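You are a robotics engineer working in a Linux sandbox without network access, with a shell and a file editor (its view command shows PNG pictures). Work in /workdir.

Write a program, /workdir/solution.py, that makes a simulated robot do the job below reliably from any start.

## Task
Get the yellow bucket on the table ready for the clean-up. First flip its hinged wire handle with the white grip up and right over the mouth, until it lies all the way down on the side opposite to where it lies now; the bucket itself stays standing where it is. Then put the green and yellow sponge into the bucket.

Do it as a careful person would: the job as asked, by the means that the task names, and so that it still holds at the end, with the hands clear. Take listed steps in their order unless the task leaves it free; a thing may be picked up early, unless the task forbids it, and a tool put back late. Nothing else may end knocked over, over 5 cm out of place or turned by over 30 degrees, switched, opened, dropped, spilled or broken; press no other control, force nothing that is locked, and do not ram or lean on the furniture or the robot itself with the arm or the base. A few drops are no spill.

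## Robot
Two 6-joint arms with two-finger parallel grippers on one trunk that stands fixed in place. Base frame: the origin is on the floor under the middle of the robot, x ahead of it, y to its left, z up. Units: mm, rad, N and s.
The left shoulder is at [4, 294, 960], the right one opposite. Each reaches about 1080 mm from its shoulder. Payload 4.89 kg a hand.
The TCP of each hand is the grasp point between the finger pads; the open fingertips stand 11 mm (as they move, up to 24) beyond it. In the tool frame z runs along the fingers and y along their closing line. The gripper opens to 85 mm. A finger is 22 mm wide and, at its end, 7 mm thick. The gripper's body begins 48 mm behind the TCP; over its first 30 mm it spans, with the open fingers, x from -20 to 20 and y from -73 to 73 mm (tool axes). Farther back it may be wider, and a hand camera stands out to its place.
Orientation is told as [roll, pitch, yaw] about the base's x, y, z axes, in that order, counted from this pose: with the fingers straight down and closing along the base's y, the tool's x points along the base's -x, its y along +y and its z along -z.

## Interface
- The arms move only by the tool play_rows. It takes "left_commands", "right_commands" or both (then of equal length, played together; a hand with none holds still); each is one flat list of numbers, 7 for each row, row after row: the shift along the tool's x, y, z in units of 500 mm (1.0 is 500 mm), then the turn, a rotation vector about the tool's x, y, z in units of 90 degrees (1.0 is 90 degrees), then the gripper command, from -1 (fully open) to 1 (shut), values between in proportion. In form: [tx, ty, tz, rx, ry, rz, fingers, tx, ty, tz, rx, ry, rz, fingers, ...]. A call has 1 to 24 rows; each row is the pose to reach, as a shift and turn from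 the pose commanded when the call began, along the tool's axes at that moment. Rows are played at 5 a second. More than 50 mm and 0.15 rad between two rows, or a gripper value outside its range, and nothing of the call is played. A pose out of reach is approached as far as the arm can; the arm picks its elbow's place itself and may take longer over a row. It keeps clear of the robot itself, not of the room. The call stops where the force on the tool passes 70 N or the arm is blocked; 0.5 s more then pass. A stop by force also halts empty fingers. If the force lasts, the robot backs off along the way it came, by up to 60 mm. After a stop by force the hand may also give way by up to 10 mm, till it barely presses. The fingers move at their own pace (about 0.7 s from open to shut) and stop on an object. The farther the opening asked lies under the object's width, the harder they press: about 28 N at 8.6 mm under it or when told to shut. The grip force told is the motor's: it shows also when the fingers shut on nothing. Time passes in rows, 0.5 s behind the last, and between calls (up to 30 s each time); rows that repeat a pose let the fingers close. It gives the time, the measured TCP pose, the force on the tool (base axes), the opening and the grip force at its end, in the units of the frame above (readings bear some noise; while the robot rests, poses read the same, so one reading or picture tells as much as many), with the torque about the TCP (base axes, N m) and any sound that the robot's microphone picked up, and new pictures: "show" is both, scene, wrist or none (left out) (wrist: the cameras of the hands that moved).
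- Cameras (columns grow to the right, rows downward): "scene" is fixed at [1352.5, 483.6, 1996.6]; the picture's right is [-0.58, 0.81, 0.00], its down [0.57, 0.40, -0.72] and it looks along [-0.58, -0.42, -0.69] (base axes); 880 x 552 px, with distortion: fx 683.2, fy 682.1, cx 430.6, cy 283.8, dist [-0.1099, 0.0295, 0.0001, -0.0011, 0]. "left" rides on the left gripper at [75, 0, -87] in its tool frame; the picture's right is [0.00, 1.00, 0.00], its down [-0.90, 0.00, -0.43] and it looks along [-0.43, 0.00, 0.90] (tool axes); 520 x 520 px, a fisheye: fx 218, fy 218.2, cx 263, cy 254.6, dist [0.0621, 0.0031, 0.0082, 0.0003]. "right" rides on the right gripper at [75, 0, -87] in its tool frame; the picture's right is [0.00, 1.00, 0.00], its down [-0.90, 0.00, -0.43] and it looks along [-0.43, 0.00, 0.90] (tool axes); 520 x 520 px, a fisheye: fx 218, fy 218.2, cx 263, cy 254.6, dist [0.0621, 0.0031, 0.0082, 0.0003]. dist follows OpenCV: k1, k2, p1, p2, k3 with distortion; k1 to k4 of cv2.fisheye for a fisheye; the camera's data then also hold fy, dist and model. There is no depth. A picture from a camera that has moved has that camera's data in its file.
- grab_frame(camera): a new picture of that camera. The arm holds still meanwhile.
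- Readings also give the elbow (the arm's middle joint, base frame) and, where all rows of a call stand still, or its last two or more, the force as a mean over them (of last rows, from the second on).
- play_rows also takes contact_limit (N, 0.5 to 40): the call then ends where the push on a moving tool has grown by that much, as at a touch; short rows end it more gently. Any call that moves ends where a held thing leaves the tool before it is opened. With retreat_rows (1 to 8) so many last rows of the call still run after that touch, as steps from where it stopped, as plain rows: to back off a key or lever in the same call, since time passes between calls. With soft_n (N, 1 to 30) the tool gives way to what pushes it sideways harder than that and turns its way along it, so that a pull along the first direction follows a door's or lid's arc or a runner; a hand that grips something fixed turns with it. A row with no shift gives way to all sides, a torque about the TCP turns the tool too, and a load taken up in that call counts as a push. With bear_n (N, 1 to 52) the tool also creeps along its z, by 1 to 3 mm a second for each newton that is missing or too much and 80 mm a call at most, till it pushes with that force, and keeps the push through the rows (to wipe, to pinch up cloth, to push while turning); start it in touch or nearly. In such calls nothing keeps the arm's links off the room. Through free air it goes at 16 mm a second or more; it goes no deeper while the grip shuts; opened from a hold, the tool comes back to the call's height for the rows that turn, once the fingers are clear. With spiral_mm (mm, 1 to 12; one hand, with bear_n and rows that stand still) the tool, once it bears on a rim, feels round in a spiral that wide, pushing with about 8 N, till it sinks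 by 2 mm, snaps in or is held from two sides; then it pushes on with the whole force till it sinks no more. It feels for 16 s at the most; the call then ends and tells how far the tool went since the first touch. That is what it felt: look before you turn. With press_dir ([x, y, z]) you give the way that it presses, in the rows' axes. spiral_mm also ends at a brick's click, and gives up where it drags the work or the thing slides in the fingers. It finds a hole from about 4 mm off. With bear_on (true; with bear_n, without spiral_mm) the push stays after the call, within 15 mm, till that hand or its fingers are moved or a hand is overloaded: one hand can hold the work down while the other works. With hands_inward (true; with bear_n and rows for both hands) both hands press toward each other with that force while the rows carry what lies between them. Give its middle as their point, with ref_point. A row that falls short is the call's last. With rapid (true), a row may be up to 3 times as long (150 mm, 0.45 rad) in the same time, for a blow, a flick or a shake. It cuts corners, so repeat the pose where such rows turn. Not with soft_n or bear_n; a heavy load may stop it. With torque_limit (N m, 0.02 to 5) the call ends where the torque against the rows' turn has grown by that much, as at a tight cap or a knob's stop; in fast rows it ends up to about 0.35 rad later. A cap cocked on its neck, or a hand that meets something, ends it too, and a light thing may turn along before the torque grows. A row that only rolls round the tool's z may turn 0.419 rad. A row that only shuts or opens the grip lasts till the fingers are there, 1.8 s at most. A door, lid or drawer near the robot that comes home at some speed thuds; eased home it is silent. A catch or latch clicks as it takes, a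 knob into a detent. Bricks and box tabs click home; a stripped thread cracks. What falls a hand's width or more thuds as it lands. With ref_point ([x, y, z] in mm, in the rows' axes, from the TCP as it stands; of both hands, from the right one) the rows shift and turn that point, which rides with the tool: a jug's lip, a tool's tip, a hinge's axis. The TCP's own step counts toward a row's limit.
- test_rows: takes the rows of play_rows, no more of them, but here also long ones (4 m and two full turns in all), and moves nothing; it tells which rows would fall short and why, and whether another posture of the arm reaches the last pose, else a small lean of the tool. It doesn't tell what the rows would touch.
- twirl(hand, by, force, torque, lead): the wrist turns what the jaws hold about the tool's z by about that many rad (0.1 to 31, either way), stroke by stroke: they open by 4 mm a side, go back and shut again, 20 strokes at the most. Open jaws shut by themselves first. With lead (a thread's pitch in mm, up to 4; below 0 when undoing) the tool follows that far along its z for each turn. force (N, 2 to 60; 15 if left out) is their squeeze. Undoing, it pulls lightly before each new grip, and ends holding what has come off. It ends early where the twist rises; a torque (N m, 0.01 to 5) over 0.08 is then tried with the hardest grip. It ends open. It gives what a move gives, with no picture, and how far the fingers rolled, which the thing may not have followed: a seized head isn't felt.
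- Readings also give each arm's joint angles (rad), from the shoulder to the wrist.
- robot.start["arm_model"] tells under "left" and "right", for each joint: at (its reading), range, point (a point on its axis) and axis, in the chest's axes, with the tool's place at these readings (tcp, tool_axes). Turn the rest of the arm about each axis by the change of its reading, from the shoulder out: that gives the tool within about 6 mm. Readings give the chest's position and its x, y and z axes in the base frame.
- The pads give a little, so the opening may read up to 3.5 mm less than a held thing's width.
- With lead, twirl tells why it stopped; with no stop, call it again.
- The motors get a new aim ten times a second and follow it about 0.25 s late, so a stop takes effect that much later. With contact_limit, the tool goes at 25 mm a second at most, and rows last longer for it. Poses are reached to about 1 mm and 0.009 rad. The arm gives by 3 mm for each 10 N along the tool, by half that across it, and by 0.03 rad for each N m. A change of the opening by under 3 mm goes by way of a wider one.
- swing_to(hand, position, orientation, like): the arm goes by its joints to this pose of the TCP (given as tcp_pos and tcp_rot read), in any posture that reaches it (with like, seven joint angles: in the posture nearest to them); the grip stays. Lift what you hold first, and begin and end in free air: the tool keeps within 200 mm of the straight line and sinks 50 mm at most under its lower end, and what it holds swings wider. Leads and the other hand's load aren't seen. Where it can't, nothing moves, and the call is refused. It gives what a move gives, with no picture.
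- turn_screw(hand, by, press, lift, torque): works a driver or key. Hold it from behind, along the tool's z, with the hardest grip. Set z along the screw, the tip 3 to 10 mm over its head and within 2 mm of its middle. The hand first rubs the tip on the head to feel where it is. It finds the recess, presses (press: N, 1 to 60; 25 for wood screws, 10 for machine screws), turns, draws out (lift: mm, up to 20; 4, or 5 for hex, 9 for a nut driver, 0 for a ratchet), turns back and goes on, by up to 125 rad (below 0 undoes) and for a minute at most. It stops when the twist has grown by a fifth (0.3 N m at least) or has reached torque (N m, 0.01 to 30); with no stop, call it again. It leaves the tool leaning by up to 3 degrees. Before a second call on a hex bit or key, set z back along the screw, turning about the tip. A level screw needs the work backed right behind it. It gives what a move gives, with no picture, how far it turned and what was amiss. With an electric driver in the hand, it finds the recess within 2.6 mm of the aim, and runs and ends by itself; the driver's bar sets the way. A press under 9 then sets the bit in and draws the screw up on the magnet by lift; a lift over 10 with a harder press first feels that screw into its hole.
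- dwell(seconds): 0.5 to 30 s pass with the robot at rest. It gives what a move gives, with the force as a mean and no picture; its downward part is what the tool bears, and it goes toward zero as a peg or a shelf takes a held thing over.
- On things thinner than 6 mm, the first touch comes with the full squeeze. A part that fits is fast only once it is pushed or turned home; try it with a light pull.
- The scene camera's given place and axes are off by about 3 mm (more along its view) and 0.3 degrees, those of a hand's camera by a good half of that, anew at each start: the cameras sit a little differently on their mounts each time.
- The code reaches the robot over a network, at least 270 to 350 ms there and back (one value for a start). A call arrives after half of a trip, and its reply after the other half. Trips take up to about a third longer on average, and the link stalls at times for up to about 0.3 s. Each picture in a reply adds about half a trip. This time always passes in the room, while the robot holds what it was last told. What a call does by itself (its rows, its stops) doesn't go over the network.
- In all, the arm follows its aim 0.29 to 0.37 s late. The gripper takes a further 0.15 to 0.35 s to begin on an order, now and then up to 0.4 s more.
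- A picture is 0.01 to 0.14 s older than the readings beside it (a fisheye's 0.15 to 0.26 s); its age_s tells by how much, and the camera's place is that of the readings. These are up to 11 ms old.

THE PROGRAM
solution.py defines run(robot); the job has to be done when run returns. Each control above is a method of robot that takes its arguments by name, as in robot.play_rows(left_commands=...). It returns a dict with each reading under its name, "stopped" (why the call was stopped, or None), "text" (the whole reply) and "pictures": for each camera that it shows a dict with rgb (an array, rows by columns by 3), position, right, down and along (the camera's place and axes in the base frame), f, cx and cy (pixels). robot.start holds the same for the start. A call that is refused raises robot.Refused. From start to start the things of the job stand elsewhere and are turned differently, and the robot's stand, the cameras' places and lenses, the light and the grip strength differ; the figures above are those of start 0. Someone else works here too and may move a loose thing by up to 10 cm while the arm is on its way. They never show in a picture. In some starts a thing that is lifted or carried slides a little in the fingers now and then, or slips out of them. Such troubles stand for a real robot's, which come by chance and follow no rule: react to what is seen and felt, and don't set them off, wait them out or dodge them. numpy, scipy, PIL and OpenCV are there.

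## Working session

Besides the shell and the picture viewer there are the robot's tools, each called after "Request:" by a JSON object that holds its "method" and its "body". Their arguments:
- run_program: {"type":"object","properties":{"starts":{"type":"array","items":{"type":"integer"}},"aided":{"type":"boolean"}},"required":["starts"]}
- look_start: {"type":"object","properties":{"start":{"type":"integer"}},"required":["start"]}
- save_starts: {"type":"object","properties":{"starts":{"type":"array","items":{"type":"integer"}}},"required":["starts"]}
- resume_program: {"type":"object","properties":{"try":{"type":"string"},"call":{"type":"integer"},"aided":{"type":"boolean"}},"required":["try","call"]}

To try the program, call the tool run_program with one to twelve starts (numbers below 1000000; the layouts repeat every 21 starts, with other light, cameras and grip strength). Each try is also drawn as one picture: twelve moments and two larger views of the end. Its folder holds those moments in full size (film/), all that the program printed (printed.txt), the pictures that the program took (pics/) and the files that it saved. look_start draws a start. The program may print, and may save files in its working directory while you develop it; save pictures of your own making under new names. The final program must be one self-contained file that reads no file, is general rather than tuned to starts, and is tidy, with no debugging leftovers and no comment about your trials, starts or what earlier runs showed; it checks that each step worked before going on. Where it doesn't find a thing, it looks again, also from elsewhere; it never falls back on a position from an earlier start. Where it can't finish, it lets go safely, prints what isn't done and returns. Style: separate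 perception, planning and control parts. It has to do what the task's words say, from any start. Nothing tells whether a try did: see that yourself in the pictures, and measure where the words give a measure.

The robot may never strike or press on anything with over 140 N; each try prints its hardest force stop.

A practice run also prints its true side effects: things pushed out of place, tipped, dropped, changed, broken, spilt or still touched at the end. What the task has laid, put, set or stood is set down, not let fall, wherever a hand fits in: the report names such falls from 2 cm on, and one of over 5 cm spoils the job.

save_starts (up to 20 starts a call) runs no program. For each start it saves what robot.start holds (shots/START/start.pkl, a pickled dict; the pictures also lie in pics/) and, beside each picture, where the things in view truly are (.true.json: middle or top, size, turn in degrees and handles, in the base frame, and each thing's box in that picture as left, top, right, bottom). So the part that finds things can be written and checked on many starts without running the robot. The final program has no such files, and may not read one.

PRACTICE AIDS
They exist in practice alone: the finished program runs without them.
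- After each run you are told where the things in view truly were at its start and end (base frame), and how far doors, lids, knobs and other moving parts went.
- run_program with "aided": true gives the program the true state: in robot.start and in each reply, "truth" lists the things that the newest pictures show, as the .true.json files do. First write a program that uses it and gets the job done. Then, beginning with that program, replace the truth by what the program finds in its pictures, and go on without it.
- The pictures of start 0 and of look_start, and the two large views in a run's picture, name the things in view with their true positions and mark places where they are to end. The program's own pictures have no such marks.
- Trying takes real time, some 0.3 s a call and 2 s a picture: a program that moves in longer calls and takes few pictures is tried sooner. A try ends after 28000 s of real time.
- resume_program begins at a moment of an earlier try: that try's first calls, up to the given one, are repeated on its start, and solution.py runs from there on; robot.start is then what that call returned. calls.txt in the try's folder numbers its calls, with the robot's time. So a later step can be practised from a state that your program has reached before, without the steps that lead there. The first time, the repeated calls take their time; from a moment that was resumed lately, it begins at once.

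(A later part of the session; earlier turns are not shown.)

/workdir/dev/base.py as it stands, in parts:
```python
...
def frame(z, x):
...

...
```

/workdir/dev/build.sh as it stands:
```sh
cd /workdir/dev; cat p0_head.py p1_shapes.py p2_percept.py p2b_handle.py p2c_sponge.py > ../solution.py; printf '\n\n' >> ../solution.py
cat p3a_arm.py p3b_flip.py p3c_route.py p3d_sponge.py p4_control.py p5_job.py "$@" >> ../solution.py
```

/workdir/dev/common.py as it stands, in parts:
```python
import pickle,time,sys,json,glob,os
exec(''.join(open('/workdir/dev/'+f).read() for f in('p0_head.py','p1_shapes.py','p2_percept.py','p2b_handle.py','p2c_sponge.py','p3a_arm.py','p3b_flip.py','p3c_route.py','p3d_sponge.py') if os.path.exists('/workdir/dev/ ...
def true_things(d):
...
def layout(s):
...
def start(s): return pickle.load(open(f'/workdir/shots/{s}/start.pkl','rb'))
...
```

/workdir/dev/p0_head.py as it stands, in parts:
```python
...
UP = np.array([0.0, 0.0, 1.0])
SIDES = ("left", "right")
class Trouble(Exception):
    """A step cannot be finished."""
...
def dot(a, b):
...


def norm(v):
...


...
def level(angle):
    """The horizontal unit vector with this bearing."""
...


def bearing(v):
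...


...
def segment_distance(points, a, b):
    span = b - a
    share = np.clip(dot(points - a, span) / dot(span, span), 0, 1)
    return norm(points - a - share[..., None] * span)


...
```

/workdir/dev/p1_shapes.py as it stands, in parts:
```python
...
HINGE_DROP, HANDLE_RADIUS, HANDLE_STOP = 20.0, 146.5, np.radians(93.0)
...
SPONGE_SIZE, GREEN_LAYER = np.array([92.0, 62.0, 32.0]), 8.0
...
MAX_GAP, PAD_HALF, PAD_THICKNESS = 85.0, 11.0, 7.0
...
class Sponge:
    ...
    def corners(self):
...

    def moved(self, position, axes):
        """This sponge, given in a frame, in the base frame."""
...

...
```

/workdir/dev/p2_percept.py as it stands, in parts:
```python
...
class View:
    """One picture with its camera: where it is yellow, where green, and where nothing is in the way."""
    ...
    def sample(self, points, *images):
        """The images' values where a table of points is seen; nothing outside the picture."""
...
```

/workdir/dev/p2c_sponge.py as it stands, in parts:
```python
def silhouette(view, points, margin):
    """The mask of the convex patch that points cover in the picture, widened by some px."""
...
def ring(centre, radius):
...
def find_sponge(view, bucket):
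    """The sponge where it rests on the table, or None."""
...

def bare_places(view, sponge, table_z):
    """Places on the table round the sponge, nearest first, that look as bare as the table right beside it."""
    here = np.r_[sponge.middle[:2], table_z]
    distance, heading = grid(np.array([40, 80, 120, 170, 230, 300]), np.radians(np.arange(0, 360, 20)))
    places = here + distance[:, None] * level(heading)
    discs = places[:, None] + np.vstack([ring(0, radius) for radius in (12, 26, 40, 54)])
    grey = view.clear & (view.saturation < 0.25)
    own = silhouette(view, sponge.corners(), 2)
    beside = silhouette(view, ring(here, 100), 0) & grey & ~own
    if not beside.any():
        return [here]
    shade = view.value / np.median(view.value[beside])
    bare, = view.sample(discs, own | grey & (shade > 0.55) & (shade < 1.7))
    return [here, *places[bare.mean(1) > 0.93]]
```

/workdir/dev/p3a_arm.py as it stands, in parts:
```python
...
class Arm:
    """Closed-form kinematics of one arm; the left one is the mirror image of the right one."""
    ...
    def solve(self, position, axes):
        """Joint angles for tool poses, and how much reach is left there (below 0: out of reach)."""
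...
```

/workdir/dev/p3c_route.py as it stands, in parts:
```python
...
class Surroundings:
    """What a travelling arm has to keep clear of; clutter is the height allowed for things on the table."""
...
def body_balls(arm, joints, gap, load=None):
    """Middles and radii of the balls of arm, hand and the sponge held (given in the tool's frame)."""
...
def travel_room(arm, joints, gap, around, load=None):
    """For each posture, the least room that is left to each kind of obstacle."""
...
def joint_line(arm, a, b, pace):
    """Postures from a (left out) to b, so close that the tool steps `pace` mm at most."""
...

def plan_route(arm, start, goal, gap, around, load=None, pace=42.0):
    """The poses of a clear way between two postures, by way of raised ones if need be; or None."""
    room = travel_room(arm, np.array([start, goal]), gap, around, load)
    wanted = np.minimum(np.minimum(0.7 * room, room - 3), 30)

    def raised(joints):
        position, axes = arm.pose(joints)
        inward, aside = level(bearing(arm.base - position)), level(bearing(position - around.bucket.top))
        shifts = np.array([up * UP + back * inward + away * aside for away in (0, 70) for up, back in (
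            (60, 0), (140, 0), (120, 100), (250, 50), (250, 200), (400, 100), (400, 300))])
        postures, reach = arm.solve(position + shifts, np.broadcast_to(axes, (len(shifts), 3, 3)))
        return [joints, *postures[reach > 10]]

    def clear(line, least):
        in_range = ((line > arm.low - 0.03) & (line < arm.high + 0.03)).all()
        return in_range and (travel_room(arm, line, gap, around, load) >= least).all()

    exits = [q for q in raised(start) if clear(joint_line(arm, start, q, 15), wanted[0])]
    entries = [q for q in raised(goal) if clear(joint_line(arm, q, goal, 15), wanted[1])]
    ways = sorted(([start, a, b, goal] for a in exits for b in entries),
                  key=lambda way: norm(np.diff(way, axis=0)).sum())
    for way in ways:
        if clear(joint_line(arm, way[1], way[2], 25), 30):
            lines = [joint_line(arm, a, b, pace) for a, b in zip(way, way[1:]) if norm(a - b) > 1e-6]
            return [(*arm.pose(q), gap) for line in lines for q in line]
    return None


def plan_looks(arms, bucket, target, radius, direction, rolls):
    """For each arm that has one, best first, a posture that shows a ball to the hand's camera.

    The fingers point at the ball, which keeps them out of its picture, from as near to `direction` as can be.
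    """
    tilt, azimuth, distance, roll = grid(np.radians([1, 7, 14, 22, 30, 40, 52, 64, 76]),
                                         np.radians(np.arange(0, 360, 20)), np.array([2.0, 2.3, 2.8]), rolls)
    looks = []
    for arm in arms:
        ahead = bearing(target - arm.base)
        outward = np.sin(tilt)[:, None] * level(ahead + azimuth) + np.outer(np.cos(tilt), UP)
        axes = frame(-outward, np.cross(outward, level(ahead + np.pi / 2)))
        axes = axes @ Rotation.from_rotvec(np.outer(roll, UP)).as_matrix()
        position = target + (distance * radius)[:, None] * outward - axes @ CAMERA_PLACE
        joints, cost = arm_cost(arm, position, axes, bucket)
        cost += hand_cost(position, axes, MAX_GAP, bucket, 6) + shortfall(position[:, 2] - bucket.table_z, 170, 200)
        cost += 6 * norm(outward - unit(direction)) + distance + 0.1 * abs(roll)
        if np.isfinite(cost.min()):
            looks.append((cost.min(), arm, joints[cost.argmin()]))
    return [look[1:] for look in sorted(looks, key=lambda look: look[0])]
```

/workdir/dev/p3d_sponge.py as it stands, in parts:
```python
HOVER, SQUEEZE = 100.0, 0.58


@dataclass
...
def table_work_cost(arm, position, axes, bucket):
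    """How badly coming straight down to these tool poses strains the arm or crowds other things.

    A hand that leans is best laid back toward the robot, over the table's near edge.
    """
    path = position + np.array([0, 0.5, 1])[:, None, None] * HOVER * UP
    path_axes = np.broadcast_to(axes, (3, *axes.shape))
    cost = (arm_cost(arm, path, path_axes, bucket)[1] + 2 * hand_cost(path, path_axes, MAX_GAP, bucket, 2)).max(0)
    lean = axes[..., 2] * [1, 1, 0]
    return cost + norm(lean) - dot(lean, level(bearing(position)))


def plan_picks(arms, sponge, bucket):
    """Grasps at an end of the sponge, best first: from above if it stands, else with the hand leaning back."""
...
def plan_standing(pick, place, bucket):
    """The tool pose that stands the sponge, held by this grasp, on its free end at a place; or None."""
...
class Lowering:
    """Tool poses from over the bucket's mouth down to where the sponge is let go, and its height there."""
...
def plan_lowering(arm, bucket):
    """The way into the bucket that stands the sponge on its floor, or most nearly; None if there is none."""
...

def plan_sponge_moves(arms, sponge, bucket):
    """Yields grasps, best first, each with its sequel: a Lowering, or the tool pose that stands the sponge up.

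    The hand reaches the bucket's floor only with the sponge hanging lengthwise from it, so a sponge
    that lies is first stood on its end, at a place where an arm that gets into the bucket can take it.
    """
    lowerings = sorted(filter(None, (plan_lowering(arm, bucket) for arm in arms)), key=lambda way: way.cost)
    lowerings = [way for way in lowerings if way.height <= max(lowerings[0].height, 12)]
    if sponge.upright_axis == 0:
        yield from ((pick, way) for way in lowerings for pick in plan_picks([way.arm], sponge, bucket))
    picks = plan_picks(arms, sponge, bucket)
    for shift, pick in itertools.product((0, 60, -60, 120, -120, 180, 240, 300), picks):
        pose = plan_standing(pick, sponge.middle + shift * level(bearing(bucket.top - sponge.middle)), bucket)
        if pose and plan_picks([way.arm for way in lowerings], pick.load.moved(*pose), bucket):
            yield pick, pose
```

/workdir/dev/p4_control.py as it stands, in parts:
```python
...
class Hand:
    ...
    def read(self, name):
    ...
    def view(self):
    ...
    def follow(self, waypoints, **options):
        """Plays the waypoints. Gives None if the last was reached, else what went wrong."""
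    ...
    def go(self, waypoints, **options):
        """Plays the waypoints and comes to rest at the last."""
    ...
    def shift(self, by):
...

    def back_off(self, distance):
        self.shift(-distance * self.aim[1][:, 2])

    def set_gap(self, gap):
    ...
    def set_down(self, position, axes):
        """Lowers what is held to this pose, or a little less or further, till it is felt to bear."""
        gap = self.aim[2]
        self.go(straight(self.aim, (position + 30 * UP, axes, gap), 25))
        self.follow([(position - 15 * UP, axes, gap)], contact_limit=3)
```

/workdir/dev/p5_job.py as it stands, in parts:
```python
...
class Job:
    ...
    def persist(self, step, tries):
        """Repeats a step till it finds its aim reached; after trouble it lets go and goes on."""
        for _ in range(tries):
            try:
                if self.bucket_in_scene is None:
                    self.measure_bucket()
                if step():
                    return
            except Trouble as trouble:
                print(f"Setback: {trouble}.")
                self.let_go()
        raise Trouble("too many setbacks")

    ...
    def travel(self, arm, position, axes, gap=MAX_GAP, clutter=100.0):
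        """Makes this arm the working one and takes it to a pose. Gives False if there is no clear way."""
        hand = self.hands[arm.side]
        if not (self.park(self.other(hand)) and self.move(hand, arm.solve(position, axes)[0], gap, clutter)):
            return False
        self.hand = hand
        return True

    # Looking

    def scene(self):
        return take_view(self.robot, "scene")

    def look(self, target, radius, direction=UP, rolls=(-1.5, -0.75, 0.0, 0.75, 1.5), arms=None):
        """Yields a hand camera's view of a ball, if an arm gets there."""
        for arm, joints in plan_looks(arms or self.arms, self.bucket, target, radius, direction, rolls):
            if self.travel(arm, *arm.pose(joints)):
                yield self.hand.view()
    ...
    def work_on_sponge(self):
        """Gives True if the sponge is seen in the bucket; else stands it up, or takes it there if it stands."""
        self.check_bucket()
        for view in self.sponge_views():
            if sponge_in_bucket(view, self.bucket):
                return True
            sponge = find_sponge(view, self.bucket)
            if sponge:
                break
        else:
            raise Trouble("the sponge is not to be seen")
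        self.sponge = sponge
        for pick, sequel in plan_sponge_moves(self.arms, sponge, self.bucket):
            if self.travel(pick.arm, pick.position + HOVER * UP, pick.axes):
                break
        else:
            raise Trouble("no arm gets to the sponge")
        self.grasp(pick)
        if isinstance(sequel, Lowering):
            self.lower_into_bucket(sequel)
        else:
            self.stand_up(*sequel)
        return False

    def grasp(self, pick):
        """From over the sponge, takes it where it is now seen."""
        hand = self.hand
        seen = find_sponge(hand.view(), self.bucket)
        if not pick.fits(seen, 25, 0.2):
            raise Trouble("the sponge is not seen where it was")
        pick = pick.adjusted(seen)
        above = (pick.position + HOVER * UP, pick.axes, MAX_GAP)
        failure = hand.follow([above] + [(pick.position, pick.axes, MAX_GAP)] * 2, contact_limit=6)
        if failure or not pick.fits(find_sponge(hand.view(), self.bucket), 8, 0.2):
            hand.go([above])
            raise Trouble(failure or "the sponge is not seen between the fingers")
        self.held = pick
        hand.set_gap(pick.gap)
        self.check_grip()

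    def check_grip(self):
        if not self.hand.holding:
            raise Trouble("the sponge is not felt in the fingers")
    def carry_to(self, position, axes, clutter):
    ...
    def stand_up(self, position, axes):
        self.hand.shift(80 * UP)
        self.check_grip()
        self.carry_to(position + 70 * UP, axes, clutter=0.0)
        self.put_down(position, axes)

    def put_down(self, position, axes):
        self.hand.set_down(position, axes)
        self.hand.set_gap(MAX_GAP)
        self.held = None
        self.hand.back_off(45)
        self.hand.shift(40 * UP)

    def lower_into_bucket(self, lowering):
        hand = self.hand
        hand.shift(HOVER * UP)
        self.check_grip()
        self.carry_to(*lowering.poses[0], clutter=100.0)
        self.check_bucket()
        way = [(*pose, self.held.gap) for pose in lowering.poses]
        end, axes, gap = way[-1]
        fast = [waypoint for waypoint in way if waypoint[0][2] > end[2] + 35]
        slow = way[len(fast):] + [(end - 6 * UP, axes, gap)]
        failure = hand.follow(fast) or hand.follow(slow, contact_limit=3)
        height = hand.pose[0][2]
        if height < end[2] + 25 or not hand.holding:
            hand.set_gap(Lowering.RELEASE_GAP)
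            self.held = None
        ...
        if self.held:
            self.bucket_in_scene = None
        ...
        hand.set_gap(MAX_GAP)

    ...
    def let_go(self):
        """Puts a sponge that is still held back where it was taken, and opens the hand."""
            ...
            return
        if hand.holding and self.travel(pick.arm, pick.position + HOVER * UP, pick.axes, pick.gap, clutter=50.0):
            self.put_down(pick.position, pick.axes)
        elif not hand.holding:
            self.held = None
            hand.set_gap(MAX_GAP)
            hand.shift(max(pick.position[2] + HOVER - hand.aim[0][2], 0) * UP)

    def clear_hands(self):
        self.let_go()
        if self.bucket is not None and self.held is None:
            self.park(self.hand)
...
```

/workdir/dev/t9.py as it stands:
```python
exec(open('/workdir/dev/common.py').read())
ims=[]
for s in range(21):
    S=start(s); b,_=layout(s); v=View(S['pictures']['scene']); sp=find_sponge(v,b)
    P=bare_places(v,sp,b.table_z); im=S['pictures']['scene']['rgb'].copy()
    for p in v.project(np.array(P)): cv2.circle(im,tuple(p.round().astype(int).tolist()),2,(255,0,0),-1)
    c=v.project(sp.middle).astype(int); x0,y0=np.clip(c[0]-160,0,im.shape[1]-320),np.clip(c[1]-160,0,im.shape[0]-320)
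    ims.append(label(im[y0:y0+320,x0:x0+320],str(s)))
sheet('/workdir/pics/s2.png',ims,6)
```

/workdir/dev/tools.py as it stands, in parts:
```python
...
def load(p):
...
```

View /workdir/pics/s2.png

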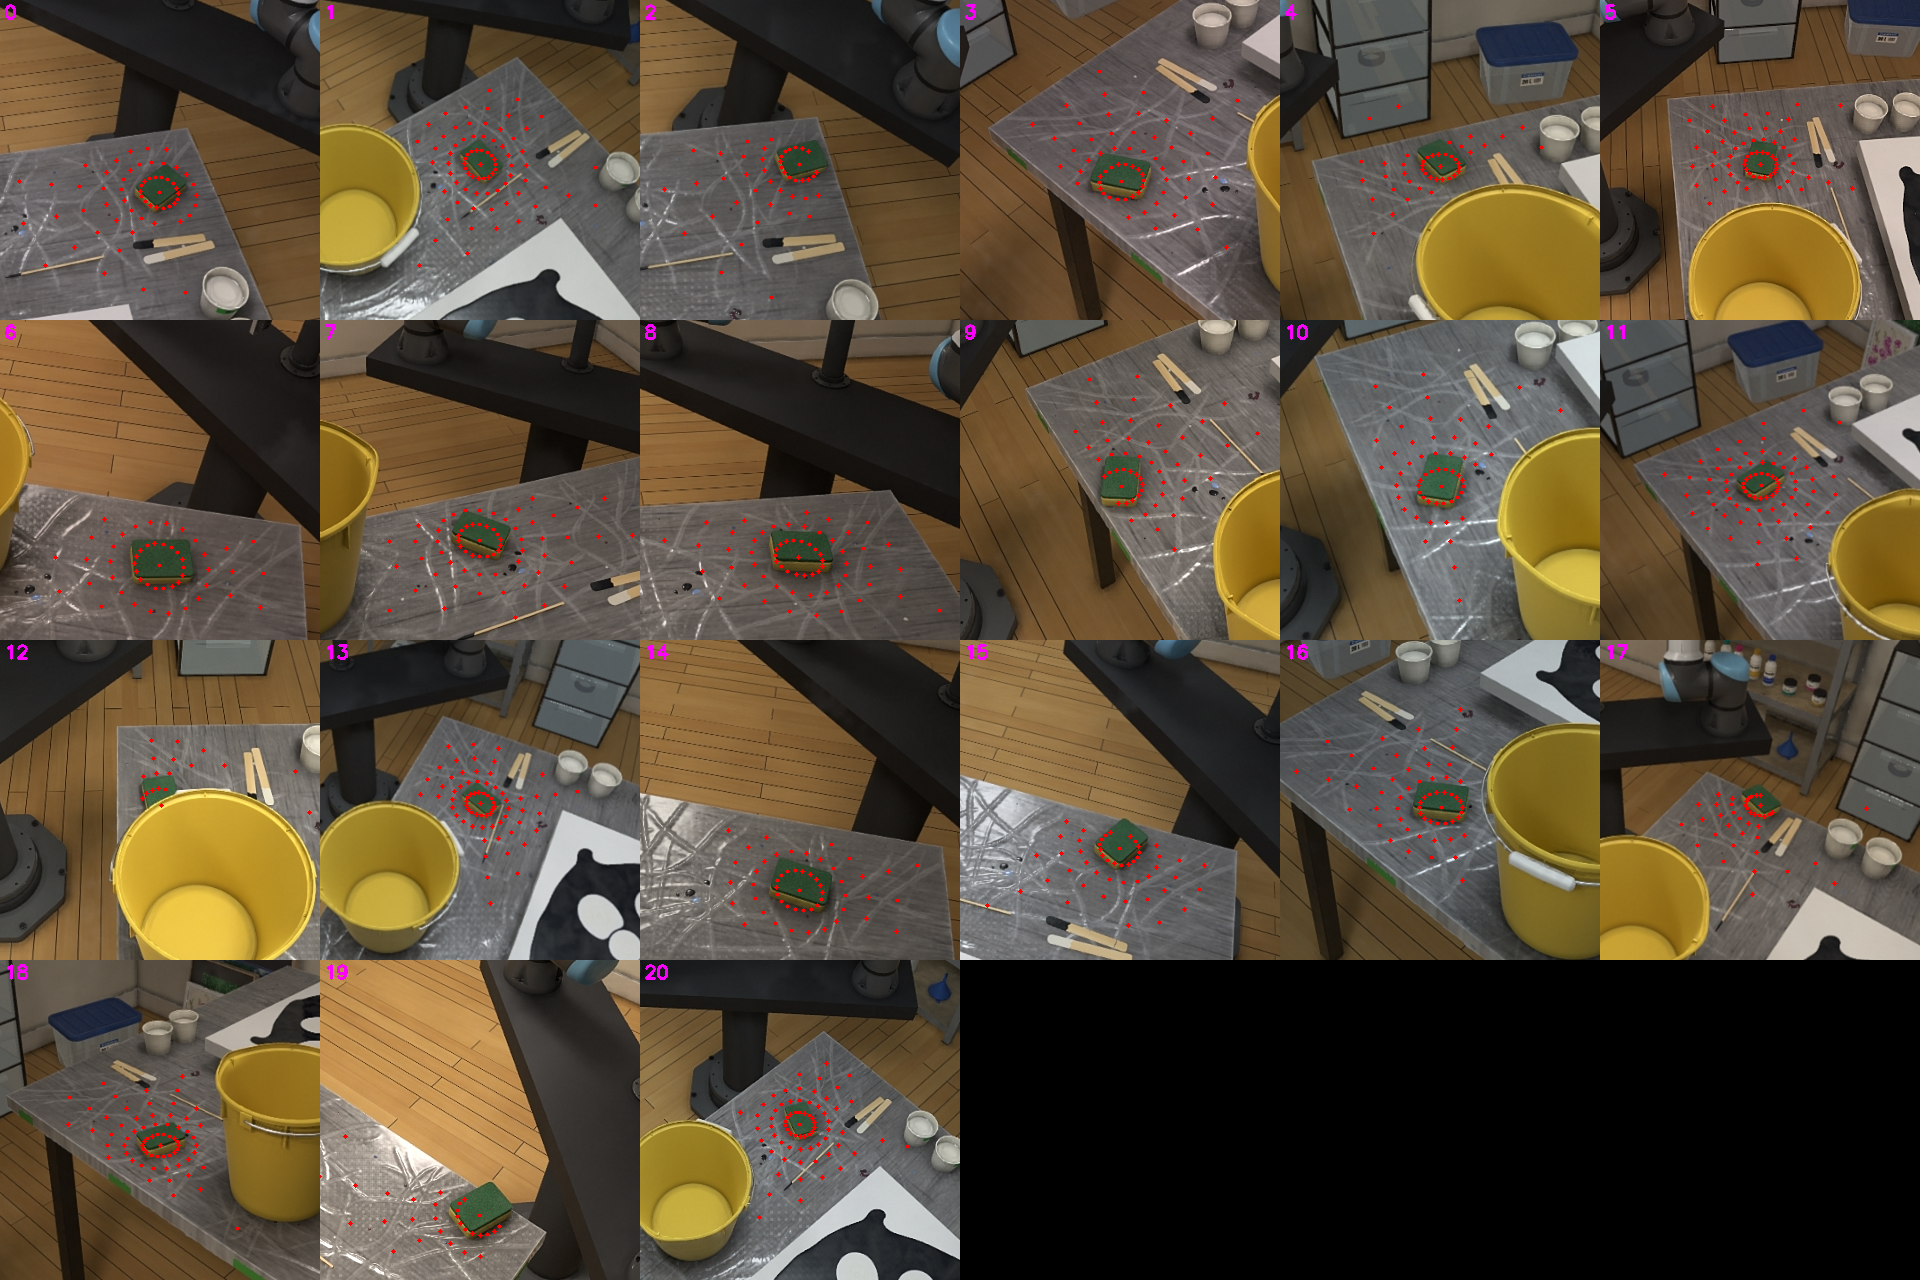

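```bash
cd /workdir/dev; python - <<'E'
s=open('p2c_sponge.py').read()
a=s.index('def bare_places')
s=s[:a]+'''def bare_places(view, sponge, table_z):
    """Places at and round the sponge where the table is bare and well inside its edge."""
    here = np.r_[sponge.middle[:2], table_z]
    own = silhouette(view, sponge.corners(), 2)
    grey = view.clear & (view.saturation < 0.25)
    beside = silhouette(view, ring(here, 100), 0) & grey & ~own
    shade = view.value / (np.median(view.value[beside]) if beside.any() else np.inf)
    offsets = np.multiply.outer([0, 35, 70, 110, 160, 220, 280], level(np.radians(np.arange(0, 360, 20))))
    discs = here + offsets.reshape(-1, 1, 3) + np.vstack([ring(0, radius) for radius in (14, 31, 48, 65)])
    bare, = view.sample(discs, own | grey & (shade > 0.55) & (shade < 1.7))
    bare = bare.mean(1).reshape(offsets.shape[:2])
    return np.unique(here + offsets[(bare > 0.93) & (np.minimum.accumulate(bare) > 0.5)], axis=0)
'''
open('p2c_sponge.py','w').write(s)

s=open('p3d_sponge.py').read()
s=s.replace('''HOVER, SQUEEZE = 100.0, 0.58

''','''HOVER_HEIGHT, SQUEEZE = 145.0, 0.58


def above(position, bucket):
    """The place over this one from which the fingers clear a sponge that stands on the table."""
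    return position * [1, 1, 0] + (bucket.table_z + HOVER_HEIGHT) * UP

''')
s=s.replace('''    path = position + np.array([0, 0.5, 1])[:, None, None] * HOVER * UP
''','''    path = np.linspace(position, above(position, bucket), 3)
''')
a=s.index('def plan_sponge_moves')
s=s[:a]+'''def plan_sponge_moves(arms, sponge, bucket, bare):
    """Yields grasps, best first, each with its sequel: a Lowering, or the tool pose that stands the sponge up.

    The hand reaches the bucket's floor only with the sponge hanging lengthwise from it. So a sponge that
    lies is first stood on its end, best at a bare place, where an arm that gets into the bucket can take it.
    """
    lowerings = sorted(filter(None, (plan_lowering(arm, bucket) for arm in arms)), key=lambda way: way.cost)
    lowerings = [way for way in lowerings if way.height <= max(lowerings[0].height, 12)]
    if not lowerings:
        return
    if sponge.upright_axis == 0:
        yield from ((pick, way) for way in lowerings for pick in plan_picks([way.arm], sponge, bucket))
    here = np.r_[sponge.middle[:2], bucket.table_z]
    places = np.vstack([bare, here])
    grasps = places + (SPONGE_SIZE[0] / 2 + Lowering.LOAD.middle[2]) * UP
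    strain = np.min([table_work_cost(way.arm, grasps, frame(-UP, -places), bucket) + way.cost / 20
                     for way in lowerings], 0)
    costs = 4 * strain + np.r_[norm(bare - here) / 60, 2.5]
    picks = plan_picks(arms, sponge, bucket)
    for k, pick in itertools.product(np.argsort(costs)[:np.isfinite(costs).sum()], picks):
        pose = plan_standing(pick, places[k], bucket)
        if pose and plan_picks([way.arm for way in lowerings], pick.load.moved(*pose), bucket):
            yield pick, pose


'''
open('p3d_sponge.py','w').write(s)

s=open('p4_control.py').read()
s=s.replace('''        """Lowers what is held to this pose, or a little less or further, till it is felt to bear."""''','''        """Lowers what is held to about this pose, till it is felt to bear. Gives whether it was."""''')
s=s.replace("        self.follow([(position - 15 * UP, axes, gap)], contact_limit=3)\n","        return self.follow([(position - 15 * UP, axes, gap)], contact_limit=3) is not None\n")
s=s.replace('''    def back_off(''','''    def rise_to(self, height):
        if height > self.aim[0][2] + 2:
            self.shift((height - self.aim[0][2]) * UP)

    def back_off(''')
open('p4_control.py','w').write(s)

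s=open('p5_job.py').read()
s=s.replace('''        for _ in range(tries):
            try:''','''        setback = None
        for _ in range(tries):
            try:''')
s=s.replace('''                self.let_go()
        raise Trouble("too many setbacks")''','''                if str(trouble) == setback:
                    self.bucket_in_scene = None
                setback = str(trouble)
                self.let_go()
        raise Trouble("too many tries")''')
s=s.replace('''        for pick, sequel in plan_sponge_moves(self.arms, sponge, self.bucket):
            if self.travel(pick.arm, pick.position + HOVER * UP, pick.axes):''','''        bare = bare_places(view, sponge, self.bucket.table_z)
        for pick, sequel in plan_sponge_moves(self.arms, sponge, self.bucket, bare):
            if self.travel(pick.arm, above(pick.position, self.bucket), pick.axes):''')
s=s.replace('''        above = (pick.position + HOVER * UP, pick.axes, MAX_GAP)
        failure = hand.follow([above] + [(pick.position, pick.axes, MAX_GAP)] * 2, contact_limit=6)''','''        hand.go([(above(pick.position, self.bucket), pick.axes, MAX_GAP)])
        failure = hand.follow([(pick.position, pick.axes, MAX_GAP)] * 2, contact_limit=6)''')
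s=s.replace("            hand.go([above])\n","            self.hover()\n")
s=s.replace('''    # Looking
''','''    def hover(self):
        self.hand.rise_to(self.bucket.table_z + HOVER_HEIGHT)

    # Looking
''')
s=s.replace('''        self.hand.shift(80 * UP)
        self.check_grip()
        self.carry_to(position + 70 * UP, axes, clutter=0.0)
        self.put_down(position, axes)

    def put_down(self, position, axes):
        self.hand.set_down(position, axes)
        self.hand.set_gap(MAX_GAP)
        self.held = None
        self.hand.back_off(45)
        self.hand.shift(40 * UP)
''','''        self.carry_to(above(position, self.bucket), axes, clutter=0.0)
        if not self.hand.set_down(position, axes):
            raise Trouble("no table is felt under the sponge")
        self.release()

    def release(self):
        self.hand.set_gap(MAX_GAP)
        self.held = None
        self.hand.back_off(45)
        self.hover()
''')
s=s.replace('''        hand.shift(HOVER * UP)
        self.check_grip()
        self.carry_to(*lowering''','''        self.carry_to(*lowering''')
s=s.replace('''        hand.set_gap(pick.gap)
        self.check_grip()
''','''        hand.set_gap(pick.gap)
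        self.check_grip()
        self.hover()
        self.check_grip()
''')
s=s.replace('''        if hand.holding and self.travel(pick.arm, pick.position + HOVER * UP, pick.axes, pick.gap, clutter=50.0):
            self.put_down(pick.position, pick.axes)
        elif not hand.holding:
            self.held = None
            hand.set_gap(MAX_GAP)
            hand.shift(max(pick.position[2] + HOVER - hand.aim[0][2], 0) * UP)
''','''        if not hand.holding:
            self.held = None
            hand.set_gap(MAX_GAP)
            self.hover()
        elif self.travel(pick.arm, above(pick.position, self.bucket), pick.axes, pick.gap, clutter=30.0):
            hand.set_down(pick.position, pick.axes)
            self.release()
''')
open('p5_job.py','w').write(s)
E
python t9.py
cat > t_sp.py <<'E'
exec(open('/workdir/dev/common.py').read())
for s in map(int,sys.argv[1:]) if sys.argv[1:] else range(21):
    S=start(s); arms=[Arm(S,k) for k in SIDES]; b,_=layout(s); v=View(S['pictures']['scene']); sp=find_sponge(v,b); t=time.time()
    p,w=next(plan_sponge_moves(arms,sp,b,bare_places(v,sp,b.table_z))); t=time.time()-t
    s2=p.load.moved(*w); p2,l=next(plan_sponge_moves(arms,s2,b,np.zeros((0,3))))
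    def path(p,q1,clutter):
        A=p.arm; o=arms[1-arms.index(A)]; ar=Surroundings(b,[-HANDLE_STOP],body_balls(o,Arm.PARKED,85),clutter)
        r=plan_route(A,A.solve(above(p.position,b),p.axes)[0],A.solve(*q1)[0],p.gap,ar,p.load)
        if r is None: return 'NO ROUTE'
        M=np.array([p.load.moved(a,R).middle for a,R,_ in r]); low=min(p.load.moved(a,R).corners()[:,2].min() for a,R,_ in r)
        a0=p.load.moved(p.position,p.axes).middle*[1,1,0]; a1=M[-1]*[1,1,0]+1e-3
        d=segment_distance(M*[1,1,0],a0,a1); k=d.argmax()
        return 'n %2d low %3.0f high %3.0f off %3.0f toward %4.0f'%(len(r),low-780,M[:,2].max()-780,d.max(),np.degrees(bearing(M[k]-(a0+(a1-a0)*np.clip(dot(M[k]-a0,a1-a0)/dot(a1-a0,a1-a0),0,1)))))
    print(s,'%.0fs'%t,p.arm.side[0],'lean %.0f'%np.degrees(np.arccos(-p.axes[2,2])),'shift',(s2.middle-sp.middle)[:2],path(p,(above(w[0],b),w[1]),0),'|',p2.arm.side[0],'c %.1f h %d'%(p2.cost,l.height),path(p2,l.poses[0],100))
E
python t_sp.py
```

```text
0 3s r lean 35 shift [ 0. -0.] n 24 low  50 high 129 off   7 toward  -18 | r c 0.0 h 0 n 44 low  83 high 424 off 106 toward -163
1 3s l lean 45 shift [0. 0.] n 23 low  48 high 130 off  12 toward  111 | r c 0.0 h 0 n 18 low  84 high 485 off 100 toward -139
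2 2s l lean 45 shift [0. 0.] n 20 low  65 high 171 off  10 toward  -20 | r c 0.0 h 0 n 25 low  86 high 424 off  70 toward -106
3 2s r lean 45 shift [0. 0.] n 24 low  50 high 130 off  12 toward  -81 | r c 0.0 h 0 n 38 low  87 high 424 off  70 toward -120
4 2s l lean 35 shift [0. 0.] n 21 low  54 high 172 off  10 toward   77 | r c 1.7 h 0 n 48 low  84 high 426 off 101 toward -165
5 3s l lean 45 shift [0. 0.] n 20 low  36 high 171 off  12 toward -163 | r c 0.0 h 0 n 25 low  83 high 483 off 106 toward -169
6 2s r lean 35 shift [0. 0.] n 22 low  39 high 126 off  13 toward   44 | r c 0.0 h 0 n 44 low  83 high 484 off 113 toward -161
7 3s r lean 45 shift [0. 0.] n 22 low  65 high 171 off  26 toward   35 | r c 0.0 h 0 n 43 low  87 high 486 off  78 toward -129
8 2s r lean 45 shift [0. 0.] n 22 low  65 high 171 off  13 toward   46 | r c 0.0 h 0 n 45 low  83 high 424 off 112 toward -162
9 2s l lean 45 shift [0. 0.] n 20 low  40 high 171 off  11 toward -149 | r c 0.0 h 0 n 18 low  86 high 427 off  62 toward -124
10 3s r lean 45 shift [0. 0.] n 21 low  64 high 171 off  23 toward   39 | r c 0.0 h 0 n 42 low  87 high 427 off  70 toward  154
11 3s l lean 45 shift [-26.8 -22.5] n 23 low  46 high 130 off  11 toward  130 | r c 0.0 h 0 n 45 low  88 high 367 off 200 toward -134
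12 3s r lean 45 shift [-32.9  12. ] n 21 low  39 high 128 off   2 toward   69 | l c 0.0 h 0 n 17 low  86 high 484 off  69 toward   62
13 3s l lean 35 shift [0. 0.] n 27 low  57 high 131 off  16 toward  104 | r c 0.0 h 0 n 22 low  83 high 486 off 104 toward -172
14 2s r lean 45 shift [0. 0.] n 22 low  65 high 171 off  15 toward   35 | r c 0.0 h 0 n 41 low  83 high 484 off 116 toward -167
15 3s l lean 45 shift [0. 0.] n 25 low  55 high 131 off  14 toward   96 | r c 0.0 h 5 n 45 low  84 high 427 off 100 toward -126
16 3s r lean 35 shift [0. 0.] n 27 low  57 high 131 off  16 toward  -91 | r c 0.0 h 0 n 37 low  78 high 484 off 125 toward -175
17 2s l lean 45 shift [0. 0.] n 17 low  53 high 171 off  15 toward   21 | l c 0.0 h 0 n 20 low  86 high 373 off 102 toward   49
18 3s l lean 45 shift [0. 0.] n 25 low  55 high 131 off  14 toward  110 | r c 0.0 h 0 n 46 low  84 high 488 off 100 toward -139
19 3s l lean 45 shift [0. 0.] n 29 low  55 high 132 off  16 toward  123 | r c 0.0 h 0 n 22 low  86 high 426 off  51 toward -119
20 3s l lean 35 shift [0. 0.] n 28 low  56 high 131 off  18 toward  103 | r c 0.0 h 0 n 17 low  84 high 425 off 100 toward -132
```

View /workdir/pics/s2.png

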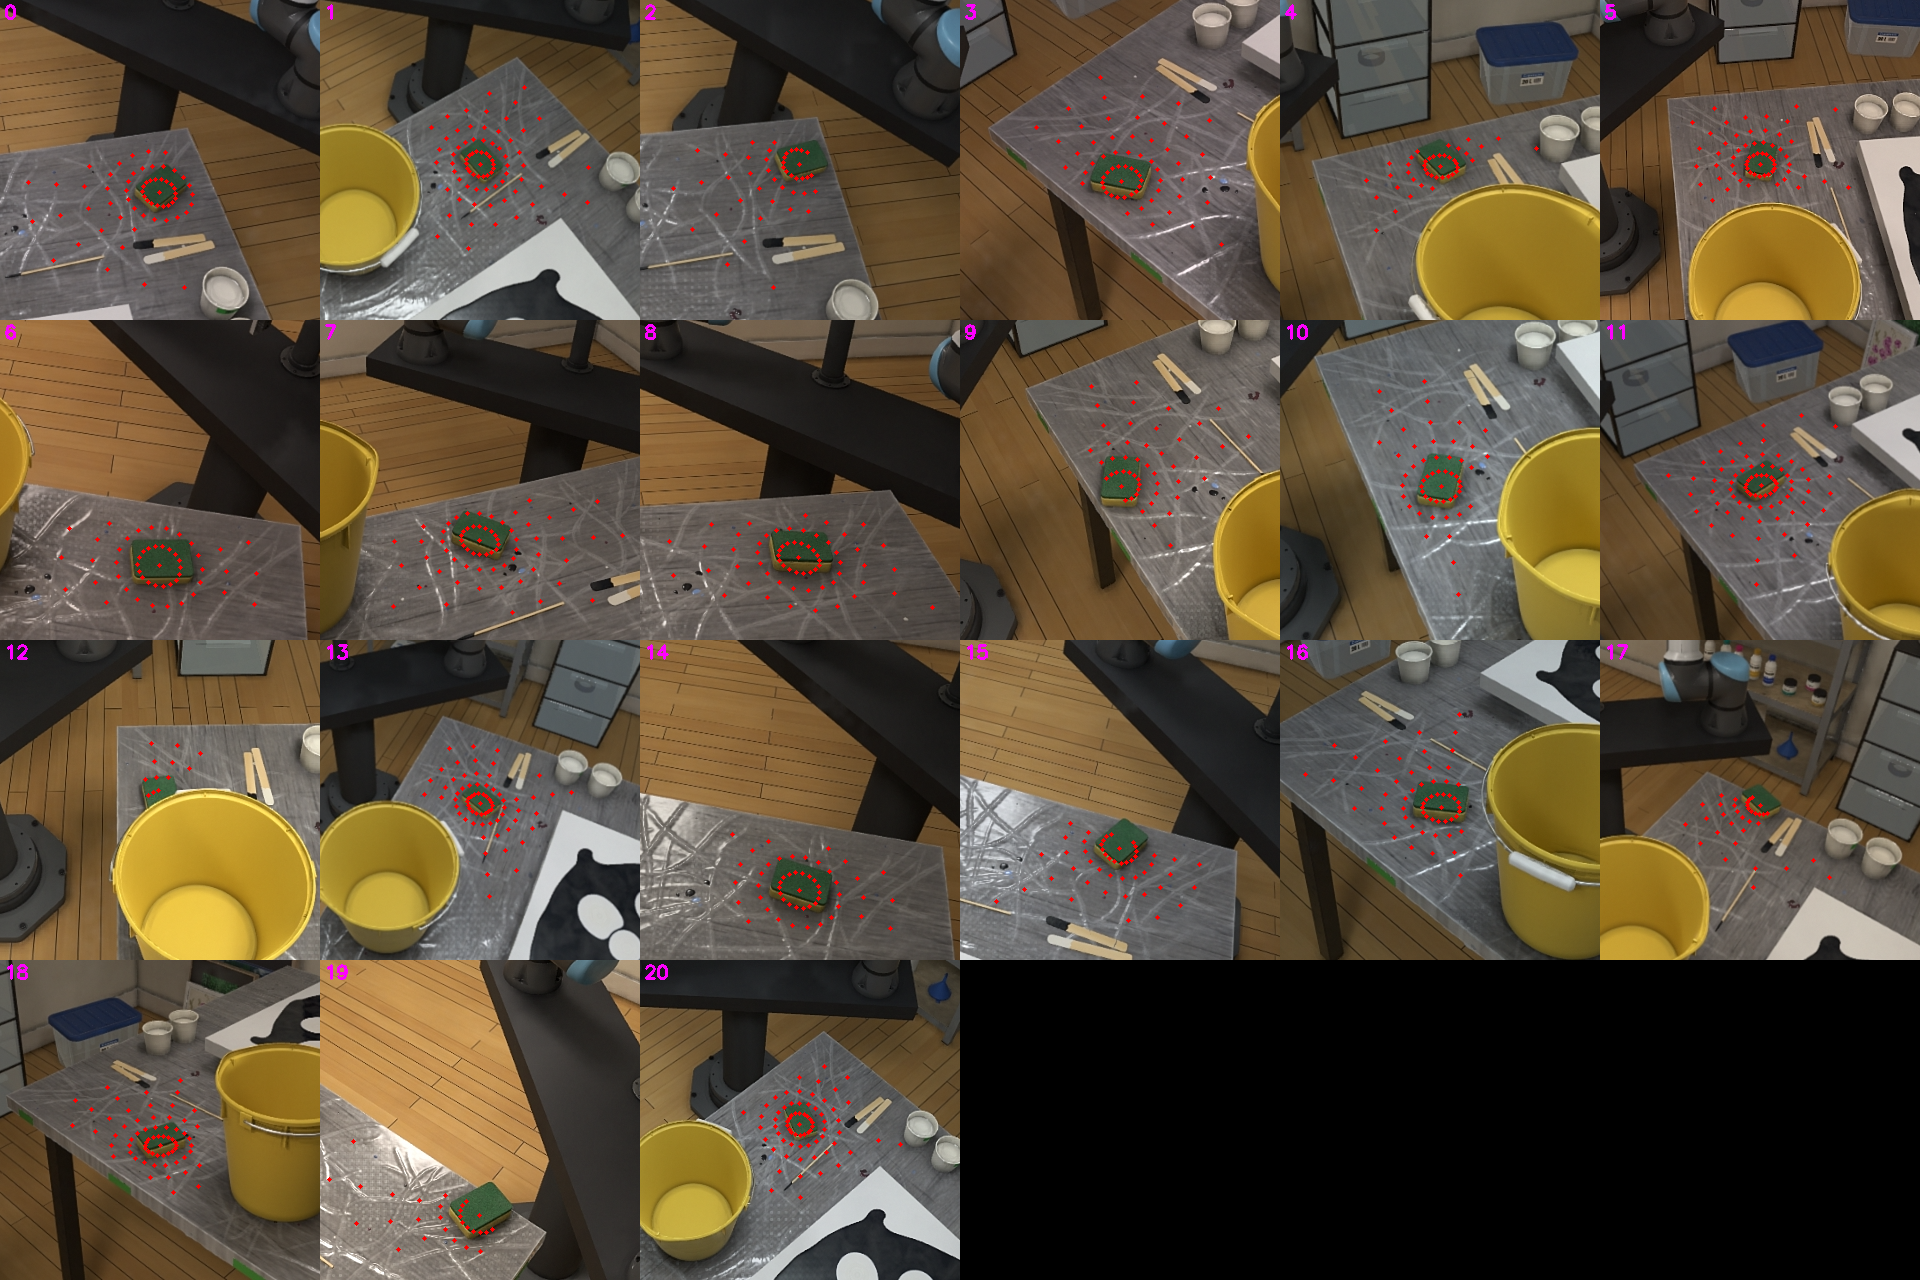

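```bash
cd /workdir/dev; python - <<'E'
s=open('p3c_route.py').read()
a=s.index('def plan_route'); b=s.index('def plan_looks')
s=s[:a]+'''def raised_postures(arm, joints, bucket):
    """This posture and others above it; where the reach is short, the hand leans outward."""
    position, axes = arm.pose(joints)
    inward, aside = level(bearing(arm.base - position)), level(bearing(position - bucket.top))
    steps = [(up, 0, 0) for up in (60, 140, 210, 280, 350)] + [(60, 0, 70), (140, 0, 70)]
    steps += [(up, back, away) for up, back in ((120, 100), (250, 50), (250, 200), (400, 100), (400, 300))
              for away in (0, 70)]
    leaning = Rotation.from_rotvec(np.outer([0, 0.2, 0.4, 0.6], np.cross(UP, inward))).as_matrix() @ axes
    postures = [joints]
    for shift in np.array(steps) @ [UP, inward, aside]:
        options, reach = arm.solve(position + shift, leaning)
        postures += list(options[reach > 10][:1])
    return postures


def plan_route(arm, start, goal, gap, around, load=None):
    """The poses of a clear way between two postures, by way of raised ones if need be; or None.

    A load keeps near the straight line between the ends, and so over the table.
    """
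    room = travel_room(arm, np.array([start, goal]), gap, around, load)
    wanted = np.minimum(np.minimum(0.7 * room, room - 3), 30)

    def clear(line, least):
        in_range = ((line > arm.low - 0.03) & (line < arm.high + 0.03)).all()
        return in_range and (travel_room(arm, line, gap, around, load) >= least).all()

    exits = [q for q in raised_postures(arm, start, around.bucket) if clear(joint_line(arm, start, q, 15), wanted[0])]
    entries = [q for q in raised_postures(arm, goal, around.bucket) if clear(joint_line(arm, q, goal, 15), wanted[1])]
    ways = np.array([[start, a, b, goal] for a in exits for b in entries]).reshape(-1, 4, 6)
    costs = norm(np.diff(ways, axis=1)).sum(1)
    if load is not None:
        ground = arm.pose(ways)[0][..., :2]
        costs += segment_distance(ground, ground[:, :1], ground[:, 3:]).max(1) / 30
    for way in ways[np.argsort(costs)]:
        if clear(joint_line(arm, way[1], way[2], 25), 30):
            lines = [joint_line(arm, a, b, 42) for a, b in zip(way, way[1:]) if norm(a - b) > 1e-6]
            return [(*arm.pose(q), gap) for line in lines for q in line]
    return None


'''+s[b:]
open('p3c_route.py','w').write(s)
s=open('p0_head.py').read()
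s=s.replace("/ dot(span, span), 0, 1)","/ (dot(span, span) + 1e-9), 0, 1)")
open('p0_head.py','w').write(s)
s=open('p3d_sponge.py').read()
s=s.replace('''    if sponge.upright_axis == 0:
        yield from ((pick, way) for way in lowerings for pick in plan_picks([way.arm], sponge, bucket))
''','''    for way in lowerings if sponge.upright_axis == 0 else []:
        over = way.arm.solve(*way.poses[0])[0]
        picks = plan_picks([way.arm], sponge, bucket)
        picks.sort(key=lambda pick: pick.cost + 0.2 * norm(way.arm.solve(pick.position, pick.axes)[0] - over))
        yield from ((pick, way) for pick in picks)
''')
open('p3d_sponge.py','w').write(s)
E
python t_sp.py
```

```text
0 3s r lean 35 shift [ 0. -0.] n 24 low  50 high 129 off   7 toward  -18 | r c 0.0 h 0 n 22 low  88 high 451 off  53 toward   41
1 3s l lean 45 shift [0. 0.] n 23 low  48 high 130 off  12 toward  111 | r c 0.0 h 0 n 16 low  90 high 381 off  30 toward   41
2 3s l lean 45 shift [0. 0.] n 20 low  65 high 171 off  10 toward  -20 | r c 0.0 h 0 n 25 low  88 high 451 off  79 toward   49
3 3s r lean 45 shift [0. 0.] n 24 low  50 high 130 off  12 toward  -81 | r c 0.0 h 0 n 19 low  88 high 448 off  33 toward   60
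4 3s l lean 35 shift [0. 0.] n 21 low  54 high 172 off  10 toward   77 | r c 1.7 h 0 n 24 low  88 high 456 off  51 toward   38
5 3s l lean 45 shift [0. 0.] n 20 low  36 high 171 off  12 toward -163 | r c 0.0 h 0 n 25 low  88 high 451 off  40 toward   40
6 3s r lean 35 shift [0. 0.] n 22 low  39 high 126 off  13 toward   44 | r c 0.0 h 0 n 19 low  86 high 424 off  26 toward   50
7 3s r lean 45 shift [0. 0.] n 22 low  65 high 171 off  26 toward   35 | r c 0.0 h 0 n 18 low  88 high 448 off  32 toward   51
8 3s r lean 45 shift [0. 0.] n 22 low  65 high 171 off  13 toward   46 | r c 0.0 h 0 n 26 low  86 high 584 off  85 toward   45
9 3s l lean 45 shift [0. 0.] n 20 low  40 high 171 off  11 toward -149 | r c 0.0 h 0 n 20 low  86 high 513 off  52 toward   56
10 3s r lean 45 shift [0. 0.] n 21 low  64 high 171 off  23 toward   39 | r c 0.0 h 0 n 19 low  86 high 513 off  40 toward   67
11 3s l lean 45 shift [-26.8 -22.5] n 23 low  46 high 130 off  11 toward  130 | r c 0.0 h 0 n 20 low  89 high 381 off  55 toward   46
12 3s r lean 45 shift [-32.9  12. ] n 21 low  39 high 128 off   2 toward   69 | l c 0.0 h 0 n 14 low  86 high 365 off  12 toward   62
13 3s l lean 35 shift [0. 0.] n 27 low  57 high 131 off  16 toward  104 | r c 0.0 h 0 n 20 low  90 high 381 off  35 toward   36
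14 3s r lean 45 shift [0. 0.] n 22 low  65 high 171 off  15 toward   35 | r c 0.0 h 0 n 24 low  88 high 451 off  67 toward   46
15 3s l lean 45 shift [0. 0.] n 25 low  55 high 131 off  14 toward   96 | r c 0.0 h 5 n 26 low  86 high 514 off 110 toward   57
16 3s r lean 35 shift [0. 0.] n 27 low  57 high 131 off  16 toward  -91 | r c 0.0 h 0 n 15 low  89 high 381 off  28 toward   46
17 3s l lean 45 shift [0. 0.] n 17 low  53 high 171 off  15 toward   21 | l c 0.0 h 0 n 20 low  86 high 373 off 102 toward   49
18 3s l lean 45 shift [0. 0.] n 25 low  55 high 131 off  14 toward  110 | r c 0.0 h 0 n 21 low  88 high 451 off  29 toward   61
19 3s l lean 45 shift [0. 0.] n 29 low  55 high 132 off  16 toward  123 | r c 0.0 h 0 n 24 low  86 high 511 off  78 toward   61
20 3s l lean 35 shift [0. 0.] n 28 low  56 high 131 off  18 toward  103 | r c 0.0 h 0 n 19 low  89 high 451 off  38 toward   49
```

```bash
cd /workdir; ls; ls dev; cat dev/build.sh; wc -l dev/p*.py solution.py
```

```text
data
dev
pics
runs
shots
solution.py
start0
base.py
build.sh
common.py
exp1.py
exp2.py
exp3.py
exp4.py
exp5.py
exp6.py
exp7.py
exp8.py
feas.py
mont.py
p0_head.py
p1_shapes.py
p2_percept.py
p2b_handle.py
p2c_sponge.py
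p3a_arm.py
p3b_flip.py
p3c_route.py
p3d_sponge.py
p4_control.py
p5_job.py
solution_v1.py
t1.py
t2.py
t3.py
t4.py
t5.py
t6.py
t7.py
t8.py
t9.py
t_b.py
t_flip.py
t_route.py
t_sp.py
tools.py
cd /workdir/dev; cat p0_head.py p1_shapes.py p2_percept.py p2b_handle.py p2c_sponge.py > ../solution.py; printf '\n\n' >> ../solution.py
cat p3a_arm.py p3b_flip.py p3c_route.py p3d_sponge.py p4_control.py p5_job.py "$@" >> ../solution.py
    72 dev/p0_head.py
   121 dev/p1_shapes.py
   156 dev/p2_percept.py
    35 dev/p2b_handle.py
   104 dev/p2c_sponge.py
    84 dev/p3a_arm.py
   158 dev/p3b_flip.py
   106 dev/p3c_route.py
   149 dev/p3d_sponge.py
    97 dev/p4_control.py
   293 dev/p5_job.py
  1322 solution.py
  2697 total
```

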